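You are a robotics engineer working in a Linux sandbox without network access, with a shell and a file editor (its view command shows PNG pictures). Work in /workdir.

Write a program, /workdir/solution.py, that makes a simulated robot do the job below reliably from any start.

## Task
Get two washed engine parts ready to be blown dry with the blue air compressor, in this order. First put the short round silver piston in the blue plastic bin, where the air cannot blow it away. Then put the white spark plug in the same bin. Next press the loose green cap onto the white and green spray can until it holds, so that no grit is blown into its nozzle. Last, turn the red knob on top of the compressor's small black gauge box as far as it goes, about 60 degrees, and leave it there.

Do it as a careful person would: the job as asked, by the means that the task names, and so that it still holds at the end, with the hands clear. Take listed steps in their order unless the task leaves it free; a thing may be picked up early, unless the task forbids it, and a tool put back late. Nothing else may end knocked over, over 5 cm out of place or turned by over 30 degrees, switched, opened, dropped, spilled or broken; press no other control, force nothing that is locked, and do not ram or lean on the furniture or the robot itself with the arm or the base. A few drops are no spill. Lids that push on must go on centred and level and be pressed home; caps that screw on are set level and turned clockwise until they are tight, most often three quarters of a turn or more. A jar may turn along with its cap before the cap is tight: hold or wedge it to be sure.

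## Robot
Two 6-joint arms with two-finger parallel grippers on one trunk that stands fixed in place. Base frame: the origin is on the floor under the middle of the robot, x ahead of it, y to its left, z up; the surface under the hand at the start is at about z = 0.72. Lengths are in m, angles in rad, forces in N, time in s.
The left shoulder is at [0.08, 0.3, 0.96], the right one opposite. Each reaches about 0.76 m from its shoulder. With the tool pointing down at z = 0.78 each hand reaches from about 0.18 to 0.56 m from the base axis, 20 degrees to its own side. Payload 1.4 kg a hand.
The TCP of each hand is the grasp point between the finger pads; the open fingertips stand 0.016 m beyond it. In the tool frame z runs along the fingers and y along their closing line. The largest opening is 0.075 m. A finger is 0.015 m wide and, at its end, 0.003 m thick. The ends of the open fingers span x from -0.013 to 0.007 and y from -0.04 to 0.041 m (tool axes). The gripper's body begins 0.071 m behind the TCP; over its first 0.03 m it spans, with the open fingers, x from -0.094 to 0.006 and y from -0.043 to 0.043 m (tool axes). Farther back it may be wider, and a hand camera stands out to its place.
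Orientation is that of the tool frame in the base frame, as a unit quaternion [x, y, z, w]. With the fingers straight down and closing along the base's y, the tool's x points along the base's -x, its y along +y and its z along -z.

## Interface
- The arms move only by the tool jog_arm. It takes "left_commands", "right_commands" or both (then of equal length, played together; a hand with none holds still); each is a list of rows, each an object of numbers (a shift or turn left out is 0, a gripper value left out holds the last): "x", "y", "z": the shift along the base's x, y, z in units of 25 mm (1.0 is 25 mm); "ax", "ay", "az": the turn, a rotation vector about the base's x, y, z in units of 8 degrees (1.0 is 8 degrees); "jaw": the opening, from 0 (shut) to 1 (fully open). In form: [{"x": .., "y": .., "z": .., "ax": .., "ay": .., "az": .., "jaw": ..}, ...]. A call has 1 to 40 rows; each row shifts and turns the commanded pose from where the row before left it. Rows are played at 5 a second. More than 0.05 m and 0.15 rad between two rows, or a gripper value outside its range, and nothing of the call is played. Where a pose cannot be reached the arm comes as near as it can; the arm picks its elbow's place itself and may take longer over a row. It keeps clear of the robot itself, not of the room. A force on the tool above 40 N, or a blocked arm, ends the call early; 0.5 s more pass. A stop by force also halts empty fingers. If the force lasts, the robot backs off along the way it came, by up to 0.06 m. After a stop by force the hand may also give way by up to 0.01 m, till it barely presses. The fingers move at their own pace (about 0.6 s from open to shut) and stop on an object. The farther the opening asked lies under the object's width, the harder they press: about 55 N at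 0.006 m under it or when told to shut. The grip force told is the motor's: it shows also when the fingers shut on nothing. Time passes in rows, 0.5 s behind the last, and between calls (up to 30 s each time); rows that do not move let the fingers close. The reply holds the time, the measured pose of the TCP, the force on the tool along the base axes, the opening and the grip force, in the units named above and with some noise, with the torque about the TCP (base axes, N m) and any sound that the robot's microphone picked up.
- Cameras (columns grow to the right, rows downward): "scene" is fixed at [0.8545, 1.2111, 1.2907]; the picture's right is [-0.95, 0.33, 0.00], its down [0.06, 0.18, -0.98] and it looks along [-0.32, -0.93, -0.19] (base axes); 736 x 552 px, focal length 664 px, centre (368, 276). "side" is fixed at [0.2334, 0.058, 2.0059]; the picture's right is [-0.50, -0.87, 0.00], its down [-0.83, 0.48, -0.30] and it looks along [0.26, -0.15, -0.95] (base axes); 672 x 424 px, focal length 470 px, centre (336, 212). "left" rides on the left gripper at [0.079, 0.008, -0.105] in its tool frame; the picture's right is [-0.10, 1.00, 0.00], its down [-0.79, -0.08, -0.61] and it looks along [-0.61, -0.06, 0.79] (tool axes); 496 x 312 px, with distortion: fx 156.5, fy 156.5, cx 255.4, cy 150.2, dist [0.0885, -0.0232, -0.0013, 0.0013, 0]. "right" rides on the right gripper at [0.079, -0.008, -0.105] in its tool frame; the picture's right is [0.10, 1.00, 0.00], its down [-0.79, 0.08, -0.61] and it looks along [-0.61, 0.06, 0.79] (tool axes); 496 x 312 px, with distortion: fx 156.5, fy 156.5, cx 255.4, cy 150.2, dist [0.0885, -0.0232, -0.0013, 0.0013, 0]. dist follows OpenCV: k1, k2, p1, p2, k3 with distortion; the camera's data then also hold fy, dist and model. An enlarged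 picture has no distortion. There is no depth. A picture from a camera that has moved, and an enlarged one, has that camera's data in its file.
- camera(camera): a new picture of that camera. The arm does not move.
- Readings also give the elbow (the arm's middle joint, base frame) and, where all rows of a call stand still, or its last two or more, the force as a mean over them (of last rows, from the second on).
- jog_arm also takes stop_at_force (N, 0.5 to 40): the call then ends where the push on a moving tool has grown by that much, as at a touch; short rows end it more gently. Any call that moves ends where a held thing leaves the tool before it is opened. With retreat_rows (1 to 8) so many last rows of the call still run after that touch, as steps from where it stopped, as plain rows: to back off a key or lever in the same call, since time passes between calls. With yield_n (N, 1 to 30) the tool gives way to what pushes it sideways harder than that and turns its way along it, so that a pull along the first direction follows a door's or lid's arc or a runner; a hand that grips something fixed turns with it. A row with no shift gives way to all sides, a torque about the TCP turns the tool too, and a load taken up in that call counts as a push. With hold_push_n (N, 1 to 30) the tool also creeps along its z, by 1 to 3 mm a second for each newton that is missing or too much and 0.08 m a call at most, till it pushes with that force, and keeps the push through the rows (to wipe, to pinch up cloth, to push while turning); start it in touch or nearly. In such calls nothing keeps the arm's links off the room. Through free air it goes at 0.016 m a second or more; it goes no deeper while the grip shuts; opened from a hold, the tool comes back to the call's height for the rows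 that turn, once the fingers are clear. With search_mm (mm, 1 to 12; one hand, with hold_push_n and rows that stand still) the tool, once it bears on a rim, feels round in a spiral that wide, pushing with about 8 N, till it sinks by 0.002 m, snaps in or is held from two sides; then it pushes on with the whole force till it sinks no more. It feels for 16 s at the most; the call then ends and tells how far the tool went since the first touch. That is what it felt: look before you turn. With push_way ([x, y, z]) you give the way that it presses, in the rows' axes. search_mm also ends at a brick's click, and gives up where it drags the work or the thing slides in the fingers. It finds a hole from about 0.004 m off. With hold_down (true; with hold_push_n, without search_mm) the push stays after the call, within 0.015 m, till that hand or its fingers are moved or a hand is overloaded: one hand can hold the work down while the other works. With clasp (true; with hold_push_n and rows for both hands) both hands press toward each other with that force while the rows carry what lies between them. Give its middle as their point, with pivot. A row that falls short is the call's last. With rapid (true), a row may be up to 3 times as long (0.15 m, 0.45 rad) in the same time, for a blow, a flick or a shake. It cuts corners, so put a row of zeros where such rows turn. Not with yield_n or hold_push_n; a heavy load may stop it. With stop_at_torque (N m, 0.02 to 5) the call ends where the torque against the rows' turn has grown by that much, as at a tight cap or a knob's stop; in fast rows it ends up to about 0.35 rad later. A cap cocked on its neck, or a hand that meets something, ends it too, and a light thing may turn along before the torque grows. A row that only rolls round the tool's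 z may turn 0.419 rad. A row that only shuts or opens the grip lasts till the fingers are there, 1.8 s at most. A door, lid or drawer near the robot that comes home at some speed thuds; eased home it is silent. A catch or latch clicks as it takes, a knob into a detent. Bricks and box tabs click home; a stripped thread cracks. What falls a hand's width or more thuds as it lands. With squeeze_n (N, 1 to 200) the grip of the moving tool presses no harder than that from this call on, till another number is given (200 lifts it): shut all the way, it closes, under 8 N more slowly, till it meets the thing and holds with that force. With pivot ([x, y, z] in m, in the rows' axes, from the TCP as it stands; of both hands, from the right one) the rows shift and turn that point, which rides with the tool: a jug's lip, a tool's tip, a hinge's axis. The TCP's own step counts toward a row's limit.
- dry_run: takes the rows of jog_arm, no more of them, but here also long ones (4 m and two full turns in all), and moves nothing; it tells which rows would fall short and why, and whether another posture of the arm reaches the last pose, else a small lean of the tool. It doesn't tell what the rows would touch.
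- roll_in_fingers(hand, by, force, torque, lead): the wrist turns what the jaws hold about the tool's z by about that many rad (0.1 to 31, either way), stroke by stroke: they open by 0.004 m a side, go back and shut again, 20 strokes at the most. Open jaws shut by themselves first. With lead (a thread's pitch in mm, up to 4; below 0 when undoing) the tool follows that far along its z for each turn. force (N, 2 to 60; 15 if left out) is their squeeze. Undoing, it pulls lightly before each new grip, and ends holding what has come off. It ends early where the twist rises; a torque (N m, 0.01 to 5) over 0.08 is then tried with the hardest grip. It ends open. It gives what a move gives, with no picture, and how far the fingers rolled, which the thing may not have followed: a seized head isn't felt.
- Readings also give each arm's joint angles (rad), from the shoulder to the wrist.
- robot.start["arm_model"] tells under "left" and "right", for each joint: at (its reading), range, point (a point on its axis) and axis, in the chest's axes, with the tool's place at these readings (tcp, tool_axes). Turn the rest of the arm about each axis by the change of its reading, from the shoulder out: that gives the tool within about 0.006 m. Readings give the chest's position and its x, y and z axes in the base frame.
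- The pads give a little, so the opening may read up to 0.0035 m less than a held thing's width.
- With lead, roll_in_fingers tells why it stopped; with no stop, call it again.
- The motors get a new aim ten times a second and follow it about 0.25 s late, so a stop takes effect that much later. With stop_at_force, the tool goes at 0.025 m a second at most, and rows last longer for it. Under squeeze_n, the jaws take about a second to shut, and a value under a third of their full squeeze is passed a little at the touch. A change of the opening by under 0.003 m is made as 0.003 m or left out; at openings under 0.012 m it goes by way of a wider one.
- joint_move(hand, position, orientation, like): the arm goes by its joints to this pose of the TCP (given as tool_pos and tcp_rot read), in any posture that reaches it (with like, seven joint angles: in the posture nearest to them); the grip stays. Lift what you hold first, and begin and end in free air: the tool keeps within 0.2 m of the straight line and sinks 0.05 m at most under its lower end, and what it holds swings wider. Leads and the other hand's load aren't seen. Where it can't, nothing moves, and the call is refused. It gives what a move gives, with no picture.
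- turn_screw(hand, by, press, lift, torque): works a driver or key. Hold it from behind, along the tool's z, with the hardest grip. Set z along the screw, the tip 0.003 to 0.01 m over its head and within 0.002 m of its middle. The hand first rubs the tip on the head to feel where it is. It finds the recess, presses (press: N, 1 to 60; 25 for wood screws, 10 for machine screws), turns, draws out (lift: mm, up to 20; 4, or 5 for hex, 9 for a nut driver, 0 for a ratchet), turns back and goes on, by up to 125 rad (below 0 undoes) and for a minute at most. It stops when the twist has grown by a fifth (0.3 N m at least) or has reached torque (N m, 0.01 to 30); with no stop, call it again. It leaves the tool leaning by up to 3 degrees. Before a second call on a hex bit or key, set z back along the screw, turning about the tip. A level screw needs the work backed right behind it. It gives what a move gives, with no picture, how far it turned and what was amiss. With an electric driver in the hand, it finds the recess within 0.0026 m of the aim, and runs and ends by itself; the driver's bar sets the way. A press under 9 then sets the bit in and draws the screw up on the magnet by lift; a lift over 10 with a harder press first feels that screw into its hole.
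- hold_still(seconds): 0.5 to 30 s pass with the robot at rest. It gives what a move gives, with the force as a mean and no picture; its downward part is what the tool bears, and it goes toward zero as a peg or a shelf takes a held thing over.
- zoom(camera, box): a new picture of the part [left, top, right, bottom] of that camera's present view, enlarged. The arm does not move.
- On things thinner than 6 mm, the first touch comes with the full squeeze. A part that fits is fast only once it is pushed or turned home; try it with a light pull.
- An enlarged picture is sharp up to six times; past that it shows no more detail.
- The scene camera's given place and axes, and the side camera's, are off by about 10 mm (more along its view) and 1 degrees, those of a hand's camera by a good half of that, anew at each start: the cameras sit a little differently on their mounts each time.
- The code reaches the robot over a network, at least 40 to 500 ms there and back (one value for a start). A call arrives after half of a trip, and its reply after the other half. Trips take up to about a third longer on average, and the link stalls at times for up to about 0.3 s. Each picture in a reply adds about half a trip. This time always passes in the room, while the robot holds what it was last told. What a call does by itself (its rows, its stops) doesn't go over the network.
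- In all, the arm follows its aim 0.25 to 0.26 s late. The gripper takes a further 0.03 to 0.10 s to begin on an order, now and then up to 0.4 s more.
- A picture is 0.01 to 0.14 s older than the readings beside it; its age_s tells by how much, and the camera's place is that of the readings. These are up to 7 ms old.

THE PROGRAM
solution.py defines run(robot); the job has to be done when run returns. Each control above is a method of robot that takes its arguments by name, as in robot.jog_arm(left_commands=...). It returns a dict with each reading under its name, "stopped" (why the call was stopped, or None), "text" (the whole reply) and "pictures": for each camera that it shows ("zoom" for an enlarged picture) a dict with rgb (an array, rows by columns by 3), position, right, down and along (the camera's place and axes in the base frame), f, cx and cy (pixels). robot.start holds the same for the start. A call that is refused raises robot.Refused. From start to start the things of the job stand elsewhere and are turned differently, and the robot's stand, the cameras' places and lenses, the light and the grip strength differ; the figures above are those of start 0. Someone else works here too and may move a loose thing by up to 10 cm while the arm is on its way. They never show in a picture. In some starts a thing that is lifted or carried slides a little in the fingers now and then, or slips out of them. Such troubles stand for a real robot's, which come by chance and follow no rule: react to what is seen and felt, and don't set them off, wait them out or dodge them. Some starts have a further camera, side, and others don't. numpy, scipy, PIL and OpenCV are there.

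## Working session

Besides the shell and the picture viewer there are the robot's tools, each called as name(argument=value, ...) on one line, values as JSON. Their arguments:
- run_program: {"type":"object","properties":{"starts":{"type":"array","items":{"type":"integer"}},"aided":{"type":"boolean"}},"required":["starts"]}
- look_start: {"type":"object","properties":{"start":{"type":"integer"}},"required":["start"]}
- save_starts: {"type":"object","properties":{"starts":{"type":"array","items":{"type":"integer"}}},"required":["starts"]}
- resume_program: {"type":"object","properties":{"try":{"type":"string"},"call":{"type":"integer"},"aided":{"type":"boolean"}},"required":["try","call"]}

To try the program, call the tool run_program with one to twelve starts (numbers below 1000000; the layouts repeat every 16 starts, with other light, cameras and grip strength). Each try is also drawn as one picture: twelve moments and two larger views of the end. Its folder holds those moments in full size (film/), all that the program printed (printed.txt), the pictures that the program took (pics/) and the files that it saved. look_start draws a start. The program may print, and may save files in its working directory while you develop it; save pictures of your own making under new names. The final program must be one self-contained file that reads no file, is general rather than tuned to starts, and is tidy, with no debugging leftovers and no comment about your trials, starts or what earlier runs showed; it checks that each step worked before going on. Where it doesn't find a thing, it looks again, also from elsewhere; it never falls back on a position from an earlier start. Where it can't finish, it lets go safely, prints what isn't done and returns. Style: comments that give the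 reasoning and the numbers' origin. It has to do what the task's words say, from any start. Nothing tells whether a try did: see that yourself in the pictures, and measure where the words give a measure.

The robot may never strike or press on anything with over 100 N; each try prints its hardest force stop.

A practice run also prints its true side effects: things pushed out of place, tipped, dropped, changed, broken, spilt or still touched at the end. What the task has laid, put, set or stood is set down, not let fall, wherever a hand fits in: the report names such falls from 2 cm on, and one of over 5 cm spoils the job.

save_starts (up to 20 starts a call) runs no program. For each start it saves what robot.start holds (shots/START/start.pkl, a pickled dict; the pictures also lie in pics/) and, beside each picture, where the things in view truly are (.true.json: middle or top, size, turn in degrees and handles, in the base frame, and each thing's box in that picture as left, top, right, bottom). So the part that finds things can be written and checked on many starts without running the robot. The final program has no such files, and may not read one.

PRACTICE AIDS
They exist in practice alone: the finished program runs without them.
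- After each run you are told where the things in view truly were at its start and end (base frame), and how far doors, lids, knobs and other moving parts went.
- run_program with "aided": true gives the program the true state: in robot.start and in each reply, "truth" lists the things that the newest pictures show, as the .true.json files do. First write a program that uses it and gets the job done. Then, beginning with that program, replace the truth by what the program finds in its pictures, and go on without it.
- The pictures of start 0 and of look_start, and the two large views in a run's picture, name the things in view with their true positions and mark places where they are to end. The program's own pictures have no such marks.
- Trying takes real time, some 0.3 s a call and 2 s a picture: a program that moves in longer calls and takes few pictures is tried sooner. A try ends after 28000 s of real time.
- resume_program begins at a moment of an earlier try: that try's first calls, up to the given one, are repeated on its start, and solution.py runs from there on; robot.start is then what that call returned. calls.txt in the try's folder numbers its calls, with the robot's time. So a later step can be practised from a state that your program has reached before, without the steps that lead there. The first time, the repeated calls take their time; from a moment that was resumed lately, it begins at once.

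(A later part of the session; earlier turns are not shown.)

```bash
cd /workdir; cat src/e_seeing.py; cat exp/dev.py exp/devjob.py
```

```text
# ---------------------------------------------------------------- finding the things
# A thing is found where its edges and colours fit the pictures best. An edge point is a row of
# four vectors: its place, the edge's direction and the normals of the two faces that meet there.

def ring(radius, height, count, face=Z):
    angle = (np.arange(count) + 0.5) * 2 * np.pi / count
    out = np.stack([np.cos(angle), np.sin(angle), 0 * angle], -1)
    return np.stack([radius * out + height * Z, np.cross(Z, out), out, face + 0 * out], 1)


def line(a, b, count, *faces):
    a, b = np.array(a, float), np.array(b, float)
    points = a + (b - a) * (np.arange(count)[:, None] + 0.5) / count
    return np.stack(np.broadcast_arrays(points, unit(b - a), faces[0], faces[-1]), 1)


def bin_edges():
    edges = []
    (x, y), (fx, fy) = BIN_HALF, (0.0705, 0.1155)
    for s in (-1, 1):
        edges += [line((s * x, -y, BIN_H), (s * x, y, BIN_H), 12, Z), line((s * fx, -fy, 0), (s * fx, fy, 0), 10, s * X),
                  line((-fx, s * fy, 0), (fx, s * fy, 0), 6, s * Y)]
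        edges += [line((s * fx, t * fy, 0), (s * fx, t * fy, BIN_H), 6, s * X, t * Y) for t in (-1, 1)]
    edges += [line((-x, y, BIN_H), (x, y, BIN_H), 8, Z), line((-.055, -fy, BIN_SILL), (.055, -fy, BIN_SILL), 8, -Y)]
    return np.concatenate(edges)


def ridge_edges():
    """The ridge across the knob's top, which lies along the knob's x."""
    x, y, z = 0.0128, 0.004, 0.0122
    edges = []
    for s in (-1, 1):
        edges += [line((-x, s * y, z), (x, s * y, z), 6, Z), line((s * x, -y, z), (s * x, y, z), 2, Z)]
        edges += [line((s * x, t * y, 0.004), (s * x, t * y, z), 2, s * X, t * Y) for t in (-1, 1)]
    return np.concatenate(edges)


class Look:
    """What a thing looks like: edges, round walls (radius, from, to, points) and coloured spots."""

    def __init__(self, edges, walls, spots, step):
        self.edges, self.walls, self.spots, self.step = np.concatenate(edges), walls, spots, step

    def outline(self, eye):
        """Places, directions and visibility of the edge points for eyes (n, 3) in the thing's frame."""
        shape = (len(eye),) + self.edges[:, 0].shape
        points, ways = [np.broadcast_to(self.edges[:, 0], shape)], [np.broadcast_to(self.edges[:, 1], shape)]
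        sight = eye[:, None] - self.edges[:, 0]
        seen = [((sight * self.edges[:, 2]).sum(-1) > 0) | ((sight * self.edges[:, 3]).sum(-1) > 0)]
        away, bearing = np.hypot(eye[:, 0], eye[:, 1]), np.arctan2(eye[:, 1], eye[:, 0])
        for radius, low, high, count in self.walls:
            for s in (-1, 1):  # a round wall's outline lies where the sight grazes it
                angle = bearing + s * np.arccos(np.minimum(radius / away, 1))
                foot = radius * np.stack([np.cos(angle), np.sin(angle), 0 * angle], -1)
                points.append(foot[:, None] + np.linspace(low, high, count)[:, None] * Z)
                ways.append(np.broadcast_to(Z, points[-1].shape))
                seen.append(np.repeat((away > 1.5 * radius)[:, None], count, 1))
        return np.concatenate(points, 1), np.concatenate(ways, 1), np.concatenate(seen, 1)


def dots(radius, height, count=6):
    return ring(radius, height, count)[:, 0]


def grid(*axes):
    return np.stack(np.meshgrid(*axes), -1).reshape(-1, len(axes))


LOOKS = {
    'piston': Look([ring(0.0297, 0.0235, 32), ring(0.03, -0.0235, 16, -Z)], [(0.03, -0.015, 0.018, 4)],
                   [('grey', 0.3, dots(0.018, 0.0235))], 0.005),
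    'cap': Look([ring(0.031, 0.022, 24), ring(0.032, -0.023, 24, -Z)], [(0.032, -0.018, 0.016, 5)],
                [('green', 1, np.r_[dots(0.022, 0.017), dots(0.022, -0.015)])], 0.005),
    'can': Look([ring(CAN_R, 0.003, 16, -Z), ring(CAN_R, 0.1235, 24, -Z), ring(0.0165, 0.147, 12), ring(0.0078, CAN_H, 8)],
                [(CAN_R, 0.015, 0.115, 8)], [('grey', 0.3, dots(0.015, 0.14))], 0.005),
    # Its white insulator, its black thread, and nothing white beside or behind the insulator. Its -x is up.
    'plug': Look([ring(0.005, 0.034, 4)], [(0.00525, -0.022, 0, 5), (0.005, 0.02, 0.032, 5)],
                 [('white', 1, grid([-.003], [-.002, .002], np.linspace(-.023, 0, 5))),
                  ('black', 1, grid([-.002], [-.003, 0, .003], np.linspace(.02, .032, 4))),
                  ('white', -0.5, np.r_[grid([0], [-.009, .009], [-.022, -.012, -.002]), grid([0], [-.004, .004], [-.031, -.035])])],
                 0.003),
    'bin': Look([bin_edges()], [], [('blue', 1, grid([-.06, .06], [-.1, 0, .1], [.01, .06]))], 0.01),
    'knob': Look([ring(0.014, -0.011, 16, -Z), ridge_edges()], [(0.0135, -0.009, -0.001, 3)],
                 [('red', 1, np.r_[dots(0.008, -0.006), [0.008 * Z]])], 0.004),
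}


def colour_map(view, kind, scale):
    """How much each pixel is of a kind, from 0 to 1; scale is in pixels a metre."""
    rgb = cv2.GaussianBlur(view.rgb.astype(np.float32), (0, 0), 0.8)
    if kind in ('white', 'black'):  # brighter or darker than what lies within 1 cm on either side
        light = np.log(rgb.min(2) + 10) if kind == 'white' else -np.log(rgb.max(2) + 10)
        disc = cv2.getStructuringElement(cv2.MORPH_ELLIPSE, (int(0.011 * scale) * 2 + 3,) * 2)
        return np.clip((cv2.morphologyEx(light, cv2.MORPH_TOPHAT, disc) - 0.08) / 0.25, 0, 1)
    # A colour cast lifts one channel by up to 15 % over the others, a paint by 35 % and more.
    leads = (rgb - np.maximum(np.roll(rgb, 1, 2), np.roll(rgb, 2, 2))) / (rgb + 10)
    paints = np.clip((leads - 0.14) / 0.14, 0, 1)
    return 1 - paints.max(2) if kind == 'grey' else paints[..., ('red', 'green', 'blue').index(kind)].copy()


def edge_map(view, blur, contrast):
    """The edges' directions as doubled angles, of length 1 where they are well over that contrast."""
    light = cv2.GaussianBlur(np.log(view.rgb.astype(np.float32) + 20), (0, 0), blur)
    gx, gy = (cv2.Scharr(light, -1, *d) * (np.hypot(blur, 1) * 2.5 / 32) for d in ((1, 0), (0, 1)))
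    xx, yy, xy = (gx * gx).mean(2), (gy * gy).mean(2), (gx * gy).mean(2)
    return np.dstack([yy - xx, -2 * xy]) / (xx + yy + contrast ** 2)[..., None]


def sampled(image, pixels, how=cv2.INTER_LINEAR):
    pixels = pixels.astype(np.float32) - 0.5
    return np.concatenate([cv2.remap(image, pixels[k:k + 30000], None, how) for k in range(0, len(pixels), 30000)])


def looked_up(view, key, pixels):
    """Values of a map of the picture, which is made when it is first asked for."""
    if key not in view.maps:
        view.maps[key] = (edge_map(view, *key[1:]) if key[0] == 'edge' else colour_map(view, *key)).astype(np.float32)
    return sampled(view.maps[key], pixels)


def ranges(name, pose, eye, rays):
    """How far rays from the eye go before they meet a thing (9 m if they miss it)."""
    _, low, high = SHAPES[name]
    to, size = pose[0] + pose[1] @ np.add(low, high) / 2 - eye, np.linalg.norm(np.subtract(high, low)) / 2
    abreast = rays @ to
    found, gone = np.full(len(rays), 9.0), np.maximum(abreast - size, 0)
    going = np.flatnonzero(to @ to - np.maximum(abreast, 0) ** 2 < size ** 2)
    for _ in range(30):
        gap = from_thing(name, pose, eye + rays[going] * gone[going, None], 0.02)
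        gone[going] += gap
        found[going[gap < 0.001]] = gone[going[gap < 0.001]]
        going = going[(gap >= 0.001) & (gone[going] < abreast[going] + size)]
    return found


def shade(views, things):
    """Notes in each view how far it sees at every second pixel, before the hand or these things."""
    for view in views:
        if 'rays' not in view.maps:
            view.maps['rays'] = view.local_rays(np.indices(view.size // 2).T.reshape(-1, 2) * 2 + 1)
        view.limit = 9.0 * cv2.resize(view.free, tuple(view.size // 2), interpolation=cv2.INTER_NEAREST)
        for name, pose in things.items():
            key = name, pose[0].tobytes(), view.pose[0].tobytes()
            if key not in view.maps:
                view.maps[key] = ranges(name, pose, view.pose[0], view.maps['rays'] @ view.pose[1].T).reshape(view.limit.shape)
            view.limit = np.minimum(view.limit, view.maps[key])
        view.limit = cv2.erode(view.limit.astype(np.float32), np.ones((3, 3)), borderValue=0)


def in_sight(view, points, pixels):
    return sampled(view.limit, pixels / 2, cv2.INTER_NEAREST) > np.linalg.norm(points - view.pose[0], axis=-1) - 0.004


def pixels_a_metre(view, position):
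    # Rounded to steps of a third, so that the maps made for it are used again.
    scale = view.focal[0] / np.clip(np.linalg.norm(position.mean(0) - view.pose[0]), 0.1, 1)
    return 1.33 ** np.round(np.log(scale) / np.log(1.33))


def colour_fit(name, pose, views, doubt=0.5, colours=None):
    """For a stack of poses: how well the thing's colours show where they should.

    Here and in edge_fit, so many blank views as `doubt` are counted in, against chance fits."""
    total = 0
    for kind, weight, spots in colours or LOOKS[name].spots:
        points = pose[0][:, None] + spots @ np.swapaxes(pose[1], -1, -2)
        sums, counts = 0, 0
        for view in views:
            pixels = view.project(points)
            seen = in_sight(view, points, pixels)
            key = kind, pixels_a_metre(view, pose[0]) if name == 'plug' else 0
            sums, counts = sums + (looked_up(view, key, pixels) * seen).sum(1), counts + seen.sum(1)
        total = total + weight * sums / (counts + doubt * len(spots))
    return total


def edge_fit(name, pose, views, within, doubt=2):
    """For a stack of poses: the share of the thing's edges that show within that distance."""
    sums, counts, possible = 0, 0, 0
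    back = np.swapaxes(pose[1], -1, -2)
    for view in views:
        points, ways, seen = LOOKS[name].outline(apply(back, view.pose[0] - pose[0]))
        possible = possible + seen.sum(1)
        points = pose[0][:, None] + points @ back
        pixels = view.project(points)
        way = unit(view.project(points + 0.001 * ways @ back) - pixels)
        seen &= in_sight(view, points, pixels)
        blur = max(0.7, round(0.5 * within * pixels_a_metre(view, pose[0]), 1))
        edge = looked_up(view, ('edge', blur, 0.07 if within > 0.001 else 0.15), pixels)
        agree = edge[..., 0] * (way[..., 0] ** 2 - way[..., 1] ** 2) + edge[..., 1] * 2 * way[..., 0] * way[..., 1]
        sums, counts = sums + (agree * seen).sum(1), counts + seen.sum(1)
    return sums / (counts + doubt * possible / len(views))


def refined(name, pose, views, shifts, turns=(), reach=0.006):
    """The best-fitting pose near one, shifted along and turned about the given directions."""
    shifts, turns = np.reshape(shifts, (-1, 3)), np.reshape(turns, (-1, 3))
    size = np.linalg.norm(SHAPES[name][2])
    pattern = np.random.default_rng(0).uniform(-1, 1, (40 * (len(shifts) + len(turns)), len(shifts) + len(turns)))
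    pattern[0] = 0
    while True:
        x = pattern * reach
        poses = pose[0] + x[:, :len(shifts)] @ shifts, rot(x[:, len(shifts):] @ turns / size) @ pose[1]
        within = 0.004 if reach > 0.004 else 0.002 if reach > 0.0012 else 0.0008
        fits = edge_fit(name, poses, views, within)
        k = (fits + 0.5 * colour_fit(name, poses, views)).argmax()
        pose, reach = (poses[0][k], poses[1][k]), reach * 0.6
        if reach < 0.0003:
            return pose


def fit(name, pose, views, doubt=0.05):
    """How well a thing's edges and colours fit the pictures at a pose."""
    poses = pose[0][None], pose[1][None]
    return edge_fit(name, poses, views, 0.002, doubt)[0], colour_fit(name, poses, views, doubt)[0]


def fits(name, pose, views, searched=False):
    """Whether the thing is there. A true fit has over 0.5 of the edges, a chance one about 0.2.

    Where it is expected, its main colour is enough; what a search turns up has to show them all."""
    poses = pose[0][None], pose[1][None]
    colours = [colour for colour in LOOKS[name].spots[:None if searched else 1] if colour[1] > 0]
    return (edge_fit(name, poses, views, 0.002, 0.15)[0] > 0.38
            and all(colour_fit(name, poses, views, 0.15, [colour])[0] > 0.5 * colour[1] for colour in colours))


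def shown(name, pose, view):
    """The share of a thing's outline that would show in a view."""
    points, _, seen = LOOKS[name].outline(((view.pose[0] - pose[0]) @ pose[1])[None])
    points = pose[0] + points @ pose[1].T
    return in_sight(view, points, view.project(points))[seen].mean()


def search(name, views, low, high, height, resting=UPRIGHT):
    """The best-fitting pose of a thing at that height, within a rectangle of the bench."""
    step = LOOKS[name].step
    count = 48 if name == 'bin' else 24 if name == 'knob' or abs(resting[2, 2]) < 0.7 else 1
    x, y = np.meshgrid(*[np.arange(a, b, step) for a, b in zip(low, high)])
    places = np.c_[x.ravel(), y.ravel(), np.full(x.size, height)]
    turns = about(2, np.arange(count) * 2 * np.pi / count) @ resting
    # The colours narrow it down, first at any one turn, then at each; the edges decide.
    colours = np.max([colour_fit(name, (places, R), views) for R in turns[::max(1, count // 6)]], 0)
    places = places[np.argsort(-colours)[:max(400, (colours > 0.7 * colours.max()).sum() // (count if name != 'piston' else 1))]]
    poses = np.repeat(places, count, 0), np.tile(turns, (len(places), 1, 1))
    colours = colour_fit(name, poses, views)
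    keep = np.argsort(-colours)[:None if name in ('piston', 'can') else 3000]
    poses = poses[0][keep], poses[1][keep]
    fits = edge_fit(name, poses, views, 1.2 * step) + colours[keep]
    found = []
    for _ in range(3):
        k = fits.argmax()
        found.append(refined(name, (poses[0][k], poses[1][k]), views, [X, Y], [Z] if count > 1 else (), 1.2 * step))
        alike = (poses[1] * poses[1][k]).sum((1, 2)) > 2.6  # turned by less than 37 degrees
        fits[(np.linalg.norm(poses[0] - poses[0][k], axis=1) < 2.5 * step) & alike] = -9
    return max(found, key=lambda pose: sum(fit(name, pose, views, 1)))


def best_of(name, views, low, high):
    """The best-fitting pose of a loose thing on the bench; a piston or a cap may have fallen over."""
    if name not in ROUND:
        return search(name, views, low, high, BENCH)
    found = []
    for resting in (LYING,) if name == 'plug' else (UPRIGHT, LYING):
        found.append(search(name, views, low, high, BENCH + below_middle(name, resting), resting))
        if fit(name, found[-1], views, 0.5)[0] > 0.55 and fits(name, found[-1], views, True):
            break
    return max(found, key=lambda pose: sum(fit(name, pose, views, 0.5)))


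# ================= dev wrapper
import pickle,time,traceback
np.set_printoptions(precision=3,suppress=True,linewidth=200)
NAMES={'lid':'cap','piston':'piston','chain lube can':'can','parts bin':'bin','spark plug':'plug','air compressor switch':'knob'}
TRUTH={}; LOG=[]; TAG=['']; CALLS=[0]; PL=[]; NOTE=open('notes.txt','w'); NOW=[0]
def note(*a): print('%4d %6.1f'%(CALLS[0],NOW[0]),*a,file=NOTE,flush=True)
class Spy:
    def __init__(s,robot): s.r=robot; s.Refused=robot.Refused; s.start=s.note(robot.start)
    def note(s,r):
        NOW[0]=r.get('t',NOW[0])
        for t in r.get('truth',[]):
            k=NAMES.get(t['name'])
            if k:
                if k in TRUTH and (np.linalg.norm(np.subtract(TRUTH[k]['centre'],t['centre']))>.0015 or t.get('now')!=TRUTH[k].get('now')):
                    note('   !!',k,TRUTH[k]['centre'],'->',t['centre'],t.get('yaw'),t.get('tilt'),t.get('now',''),TAG[0])
                TRUTH[k]=t
        return {k:v for k,v in r.items() if k!='truth'}
    def __getattr__(s,n):
        def f(**k):
            r=getattr(s.r,n)(**k); CALLS[0]+=1; r=s.note(r)
            if r.get('stopped') or r.get('heard') or 'out of reach' in r['text']: note('   **',TAG[0],r['stopped'],r.get('heard'),[l[:200] for l in r['text'].split('\n') if 'reach' in l and not l.startswith('truth')][:2])
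            return r
        return f
_look=Arm.look
def look(self,box=None):
    v=_look(self,box); LOG.append(dict(tag=TAG[0],view={k:x for k,x in vars(v).items() if k!='maps'},truth=dict(TRUTH),side=self.side,t=self.reply['t'],call=CALLS[0])); return v
Arm.look=look
_play=Arm.play
def play(self,aims,**k):
    a0,q0=self.aim,self.q
    try: return _play(self,aims,**k)
    finally:
        r=self.reply
        PL.append(dict(side=self.side,tag=TAG[0],call=CALLS[0],t=r['t'],a0=a0,q0=q0,aims=np.array(aims),aim=self.aim,q=self.q,k=k,F=r[self.side+'_force'],M=r[self.side+'_moment'],want=getattr(self,'want',None),w=self.width,text=r['text'].split('truth')[0])); self.want=None
Arm.play=play; _run=Arm.run
def run_(self,path,**k): self.want=path[-1]; return _run(self,path,**k)
Arm.run=run_
SETTLED=[]; _settle=Arm.settle
def settle(self,q,within):
    c=CALLS[0]; g=forward(self.side,q); a=self.read[0]-g[0]; _settle(self,q,within); e=self.read[0]-g[0]
    SETTLED.append((c,CALLS[0]-c,within,np.linalg.norm(a),np.linalg.norm(e),np.linalg.norm(rotvec(g[1]@self.read[1].T)),q[2]))
    if np.linalg.norm(e)>1.3*within: note('   settle off',(e*1e3).round(1),'within',within,'calls',CALLS[0]-c,TAG[0])
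Arm.settle=settle
def tag(s): TAG[0]=s
def dump(**k): pickle.dump(dict(log=LOG,plays=PL,settled=SETTLED,calls=CALLS[0],**k),open('log.pkl','wb'))
def _wrap(cls,name,post=None,tagged=True):
    f=getattr(cls,name)
    def g(self,*a,**k):
        old=TAG[0]; arg=a[0] if a and isinstance(a[0],str) else ''
        if tagged: tag(name+' '+arg); note('>',name,arg)
        try: r=f(self,*a,**k)
        except Failed as e: note('   XX',name,arg,type(e).__name__,e); raise
        finally: tag(old)
        if post: post(self,r,*a,**k)
        return r
    setattr(cls,name,g)
OFF=[np.zeros(3)]
def terr(name,pose):
    t=TRUTH.get('knob' if name=='compressor' else name)
    if not t: return None
    e=(middle(name,pose) if name!='compressor' else pose[0])-t['centre']-OFF[0]
    return (e*1e3).round(0)
def after_survey(j,r):
    OFF[0]=np.r_[np.median([terr(n,j.things[n])[:2] for n in LOOSE if n in TRUTH],0)/1e3,0]; note('  offset',OFF[0]*1e3,'doubt',j.left.cal.doubt[12:]*1e3,{n:terr(n,p) for n,p in j.things.items() if n!='beyond'})
def after_update(j,r,name,views,*a):
    note('  update',name,r,'err',terr(name,j.things[name]),'fit',np.array(fit(name,j.things[name],views,.15)).round(2),'shown %.2f'%shown(name,j.things[name],views[0]),'up %.0f'%j.things[name][1][2,2],'ch',j.changes,TAG[0])
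    if j.held: LOGH(j)
def LOGH(j):
    n=j.held[0]; P=compose(j.left.pose,j.held[1]); note('  held',n,'err',terr(n,P),'tilt %.0f true'%np.degrees(np.arccos(P[1][2,2])),TRUTH[n].get('tilt'),'w',j.left.width)
def after_best(j,x,name):
    P=j.transfer(name).plan(x); note('  plan',name,'cost %.1f fall %.0f'%(P.cost,P.fall*1e3),x.round(2))
def after_take(j,x,name):
    if j.held: j.left.look(); LOGH(j)
_lg=Job.let_go
def let_go(self,name,rise):
    if self.held and self.left.load is not None: self.left.look(); LOGH(self); note('  F',self.left.force)
    return _lg(self,name,rise)
Job.let_go=let_go
for n,p in(('survey',after_survey),('find',None),('take',after_take),('put',None),('set_down',None),('let_go',None),('press',None),('turn_knob',None),('put_back',None),
           ('see_knob',lambda j,r,*a:note('  angle %.1f'%np.degrees(r),TRUTH.get('knob',{}).get('now'))),('stroke',lambda j,r,*a:note('  swung %.1f'%np.degrees(r)))): _wrap(Job,n,p)
_wrap(Job,'update',after_update,False); _wrap(Job,'best_way',after_best,False)
_level=level
def level(cal,*a):
    r=_level(cal,*a); note('  level',cal.side,r,(cal.doubt[12:]*1e3).round(1)); return r
JOB=[]; _init=Job.__init__
def init(self,robot): _init(self,robot); JOB.append(self)
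Job.__init__=init; _main=run
def run(robot):
    try: _main(Spy(robot))
    finally: j=JOB[0]; dump(W=j.things,held=j.held,off=OFF[0],arms={a.side:(vars(a.cal),a.aim,a.slack,a.margin) for a in(j.left,j.right)})
```

```bash
cd /workdir; cat src/b_calibration.py; ls tools exp; ls runs
```

```text
# ---------------------------------------------------------------- self-calibration
# The readings are off by up to 6 degrees, mainly through a constant offset in each joint. These
# offsets and the seat of the hand's camera are found from the hand's own pictures: the two rays
# to any spot that shows in two pictures have to meet.

# What is found, with its expected spread: five joint offsets (the base yaw's would only turn
# the whole frame), the gains of the four joints' sag, and the camera's turn and shift.
SPREAD = np.r_[0.01, 0.015, 0.05, 0.05, 0.05, [0.3] * 4, [0.006] * 3, [0.0045] * 3]
SLACK = np.r_[[0.002] * 3, [0.0007] * 3]  # what is left over at a single pose, in rad and m


class Calibration:
    """Turns an arm's readings into true poses, in a frame of that arm's own."""

    def __init__(self, side):
        self.side, self.values, self.doubt = side, np.zeros(len(SPREAD)), SPREAD
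        self.frame = np.zeros(3), np.eye(3)  # sets the bench level and at its known height

    def joint_errors(self, q):
        # Each joint gives way in proportion to the torque of the weight beyond it.
        pitch = q[..., 1] + q[..., 2] + q[..., 3]
        wrist = 0.12 * np.sin(pitch) * np.cos(q[..., 4])
        elbow = wrist + 0.4 * np.sin(q[..., 1] + q[..., 2] - FOREARM_BEND)
        shoulder = elbow + 0.7 * np.sin(q[..., 1])
        torques = np.stack([shoulder, elbow, wrist, 0.06 * np.cos(pitch) * np.sin(q[..., 4])], -1)
        errors = np.zeros(q.shape) + np.r_[0, self.values[:5]]
        errors[..., 1:5] += torques * np.radians([0.45, 2.0, 4.5, 6.0]) * (1 + self.values[5:9])
        return errors

    def tool(self, q):
        return compose(self.frame, forward(self.side, q + self.joint_errors(q)))

    def to_room(self, points):
        return self.frame[0] + points @ self.frame[1].T

    def camera(self, q, mount):
        return compose(self.tool(q), (mount[0] + self.values[12:], rot(self.values[9:12]) @ mount[1]))

    def place(self, view):
        """Gives a view of this arm's camera its true pose, and marks what the hand hides in it."""
        view.pose = self.camera(view.q, view.mount)
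        view.free[:] = 1
        for part in hand_parts(self.side, view.width)[:3] + view.load:
            view.hide(placed(self.tool(view.q), part), 0.0015 + 1.5 * self.doubt[12:].max())
        return view

    def readings_for(self, pose):
        true = joints_for(self.side, compose(inverse(self.frame), pose))
        return true - self.joint_errors(true - self.joint_errors(true))


class View:
    """A picture with its lens and its camera's pose (columns: right, down, along)."""

    def __init__(self, picture):
        self.rgb = picture['rgb']
        self.size = np.array(self.rgb.shape[1::-1])
        self.focal = np.array([picture['f'], picture.get('fy', picture['f'])])
        self.centre = np.array([picture['cx'], picture['cy']])
        self.dist = np.asarray(picture.get('dist', np.zeros(5)), float)
        axes = np.array([picture['right'], picture['down'], picture['along']]).T
        self.pose = np.array(picture['position']), rot(rotvec(axes))
        self.free = np.ones(self.rgb.shape[:2], np.uint8)  # 0 where the hand hides the room
        self.maps = {}

    def project(self, P):
        """Pixels of points; those that no part of the lens sees land far outside the picture."""
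        local = (P - self.pose[0]) @ self.pose[1]
        depth = np.maximum(local[..., 2], 1e-6)
        x, y = local[..., 0] / depth, local[..., 1] / depth
        k1, k2, p1, p2, k3 = self.dist
        r2 = x * x + y * y
        near = np.minimum(r2, 4.0)  # the polynomial folds back beyond the picture's corners
        gain = 1 + near * (k1 + near * (k2 + near * k3))
        bent = np.stack([x * gain + 2 * p1 * x * y + p2 * (near + 2 * x * x),
                         y * gain + 2 * p2 * x * y + p1 * (near + 2 * y * y)], -1)
        return np.where(r2[..., None] < 9, self.centre + self.focal * bent, -1e4)

    def local_rays(self, pixels):
        flat = ((np.asarray(pixels, float) - self.centre) / self.focal).reshape(-1, 1, 2)
        flat = cv2.undistortPointsIter(flat, np.eye(3), self.dist, None, None, (3, 30, 1e-7))[:, 0]
        return unit(np.c_[flat, np.ones(len(flat))])

    def rays(self, pixels):
        return self.local_rays(pixels) @ self.pose[1].T

    def hide(self, spheres, margin):
        """Marks the part of the picture that a convex body, given as spheres, covers."""
        points = (spheres[:, None, :3] + (spheres[:, None, 3:] + margin) * np.r_[np.eye(3), -np.eye(3)]).reshape(-1, 3)
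        pixels = self.project(points)
        pixels = pixels[pixels[:, 0] > -1e4]
        if len(pixels) > 2:
            cv2.fillConvexPoly(self.free, cv2.convexHull(pixels.astype(np.int32)), 0)


def keypoints(view, zoomed):
    """Rays, descriptors and the rays' errors for the spots in a picture and an enlarged part of it."""
    rest = view.free.copy()
    corners = view.project(zoomed.pose[0] + zoomed.rays([(0, 0), zoomed.size])).astype(int)
    cv2.rectangle(rest, corners[0], corners[1], 0, -1)
    rays, words, errors = [np.zeros((0, 3))], [np.zeros((0, 128))], [np.zeros(0)]
    for picture, mask in ((view, rest), (zoomed, zoomed.free)):
        # The square root evens out the grain between the dark and the bright parts.
        grey = np.sqrt(cv2.cvtColor(picture.rgb, cv2.COLOR_RGB2GRAY).astype(np.float32) + 4)
        grey = np.clip(128 + 45 * (grey - cv2.GaussianBlur(grey, (0, 0), 12)), 0, 255).astype(np.uint8)
        sift = cv2.SIFT_create(900, contrastThreshold=0.012, enable_precise_upscale=True)
        spots, found = sift.detectAndCompute(grey, mask)
        if spots:
            rays.append(picture.local_rays([np.add(spot.pt, 0.5) for spot in spots]))
            words.append(np.sqrt(found / found.sum(1, keepdims=True)))
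            errors.append(np.array([0.3 + 0.08 * spot.size for spot in spots]) * rays[-1][:, 2] ** 1.5 / picture.focal[0])
    return np.concatenate(rays), np.concatenate(words), np.concatenate(errors)


class Matches:
    """Pairs of spots that look alike and whose rays pass each other within the angle gate."""

    def __init__(self, views, keys, gate, ratio):
        found = [np.zeros((0, 9))]
        for i, j in zip(*np.triu_indices(len(views), 1)):
            base = views[j].pose[0] - views[i].pose[0]
            if np.linalg.norm(base) < 0.02 or min(len(keys[i][0]), len(keys[j][0])) < 2:
                continue
            a, b = keys[i][0] @ views[i].pose[1].T, keys[j][0] @ views[j].pose[1].T
            unlike = np.sqrt(np.maximum(1 - keys[i][1] @ keys[j][1].T, 0))
            mate, two = unlike.argmin(1), np.partition(unlike, 1, axis=1)
            good = (two[:, 0] < ratio * two[:, 1]) & (unlike.argmin(0)[mate] == np.arange(len(mate)))
            good &= np.abs((unit(np.cross(base, a)) * b[mate]).sum(1)) < gate
            good &= (b[mate] - a) @ unit(base) < gate  # the rays meet in front of the cameras
            found.append(np.c_[np.tile((i, j), (good.sum(), 1)), keys[i][0][good], keys[j][0][mate[good]],
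                               np.hypot(keys[i][2][good], keys[j][2][mate[good]])])
        found = np.concatenate(found)
        self.i, self.j = found[:, :2].T.astype(int)
        self.a, self.b, self.error = found[:, 2:5], found[:, 5:8], found[:, 8]

    def misses(self, position, R):
        """By how much the rays miss each other, in units of their error, for these camera poses."""
        a, b = apply(R[self.i], self.a), apply(R[self.j], self.b)
        base = unit(position[self.j] - position[self.i])
        u, v = np.cross(base, a), np.cross(base, b)
        return (u * b).sum(1) / np.sqrt(((u * u + v * v).sum(1)) / 2 + 1e-4) / self.error

    def points(self, position, R):
        """Where the rays meet, and the error of each point's height."""
        a, b = apply(R[self.i], self.a), apply(R[self.j], self.b)
        normal = np.cross(a, b)
        sine = np.maximum(np.linalg.norm(normal, axis=1), 1e-6)
        depth = (np.cross(position[self.j] - position[self.i], b) * normal).sum(1) / sine ** 2
        return position[self.i] + a * depth[:, None], np.abs(depth) * self.error / sine


def calibrate(cal, stations):
    """Fits the calibration to pairs of a picture and an enlarged part of it; gives the spots found."""
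    views = [view for view, _ in stations]
    keys = [keypoints(*station) for station in stations]
    q = np.array([view.q for view in views])
    mounts = tuple(np.array([view.mount[k] for view in views]) for k in (0, 1))
    count = len(SPREAD)

    def poses(x):
        cal.values, slack = x[:count] * SPREAD, x[count:].reshape(-1, 6) * SLACK
        position, R = cal.camera(q, mounts)
        return position + slack[:, 3:], rot(slack[:, :3]) @ R

    x = np.r_[cal.values / SPREAD, np.zeros(6 * len(views))]
    # First with a wide gate and only the clearest matches; wrong ones lose their weight by degrees.
    for gate, ratio, scales in ((0.1, 0.75, (30, 20, 14, 10, 7, 5, 4, 3, 2, 2)), (0.012, 0.88, (2, 1.5, 1.5))):
        for view, *pose in zip(views, *poses(x)):
            view.pose = tuple(pose)
        pairs = Matches(views, keys, gate, ratio)
        for scale in scales:
            e = pairs.misses(*poses(x))
            J = np.stack([pairs.misses(*poses(x + 1e-3 * step)) - e for step in np.eye(len(x))], 1) / 1e-3
            weight = 0.5 / (scale + e * e / scale) ** 2
            H = J.T @ (J * weight[:, None]) + np.eye(len(x))
            x = x - np.linalg.solve(H, J.T @ (weight * e) + x)
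    good = np.abs(pairs.misses(*poses(x))) < 1.5
    points, errors = pairs.points(*poses(x))
    cal.doubt = np.sqrt(np.diag(np.linalg.inv(H))[:count]) * SPREAD
    return points[good], errors[good]


def level(cal, points, errors):
    """Turns and shifts the arm's frame so that the spots on the bench lie level at its height."""
    near = (np.abs(points[:, 2] - BENCH) < 0.04) & (errors < 0.01)
    middle = np.array([0.5, 0.2, BENCH])
    points, errors = points[near] - middle, np.hypot(errors[near], 0.0007)
    A = np.c_[np.ones(len(points)), points[:, :2]]
    planes = np.stack(np.meshgrid(np.arange(-.03, .03, .001), *[np.arange(-.024, .025, .004)] * 2), -1).reshape(-1, 3)
    support = np.array([np.exp(-0.5 * ((A @ plane - points[:, 2]) / (errors + 0.001)) ** 2) @ (1 / errors) for plane in planes])
    plane = planes[support.argmax()]
    for _ in range(8):
        weight = 1 / (errors + (A @ plane - points[:, 2]) ** 2 / (2 * errors)) ** 2
        plane = np.linalg.solve(A.T @ (A * weight[:, None]) + np.diag([1e3, 1e4, 1e4]), A.T @ (weight * points[:, 2]))
    R = rot([-plane[2], plane[1], 0])
    cal.frame = compose((middle - R @ (middle + plane[0] * Z), R), cal.frame)
    return int((np.abs(A @ plane - points[:, 2]) < 2 * errors).sum())
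exp:
cap1.py
cap2.py
dbg.py
dev.py
devjob.py
fric.py
hand.py
job1.py
knob1.py
knob2.py
quant.py
settle1.py
settle2.py
survey.py
survey2.py

tools:
allba.py
ba.py
cal1.py
cal2.py
det1.py
dev.py
drift.py
drift2.py
errfit.py
feas.py
fr.py
fr2.py
gt.py
gtshow.py
gtview.py
hand.py
hand2.py
lib.py
map.py
mkresume.py
mont.py
ov.py
plan1.py
plan2.py
plan3.py
plot.py
plug1.py
plug2.py
plug3.py
plug4.py
rect.py
route1.py
show.py
sub.py
summ.py
sur.py
tips.py
tmp1.py
003_start2
004_start13
004_start2
004_start5
005_start11
005_start5
005_start8
006_start13
006_start2
006_start7
006_start8
007_start8
008_start2
008_start8
009_start16
009_start17
009_start18
009_start19
009_start20
009_start21
009_start22
009_start23
010_start23
011_start23
011_start24
011_start25
011_start26
011_start27
011_start28
011_start29
011_start30
011_start31
012_start0
012_start8
013_start0
014_start0
015_start1
015_start12
015_start2
015_start5
016_start1
016_start12
016_start2
017_start1
018_start1
019_start0
019_start3
019_start8
020_start0
021_start0
021_start8
022_start12
022_start2
022_start5
022_start9
023_start1
024_start6
```

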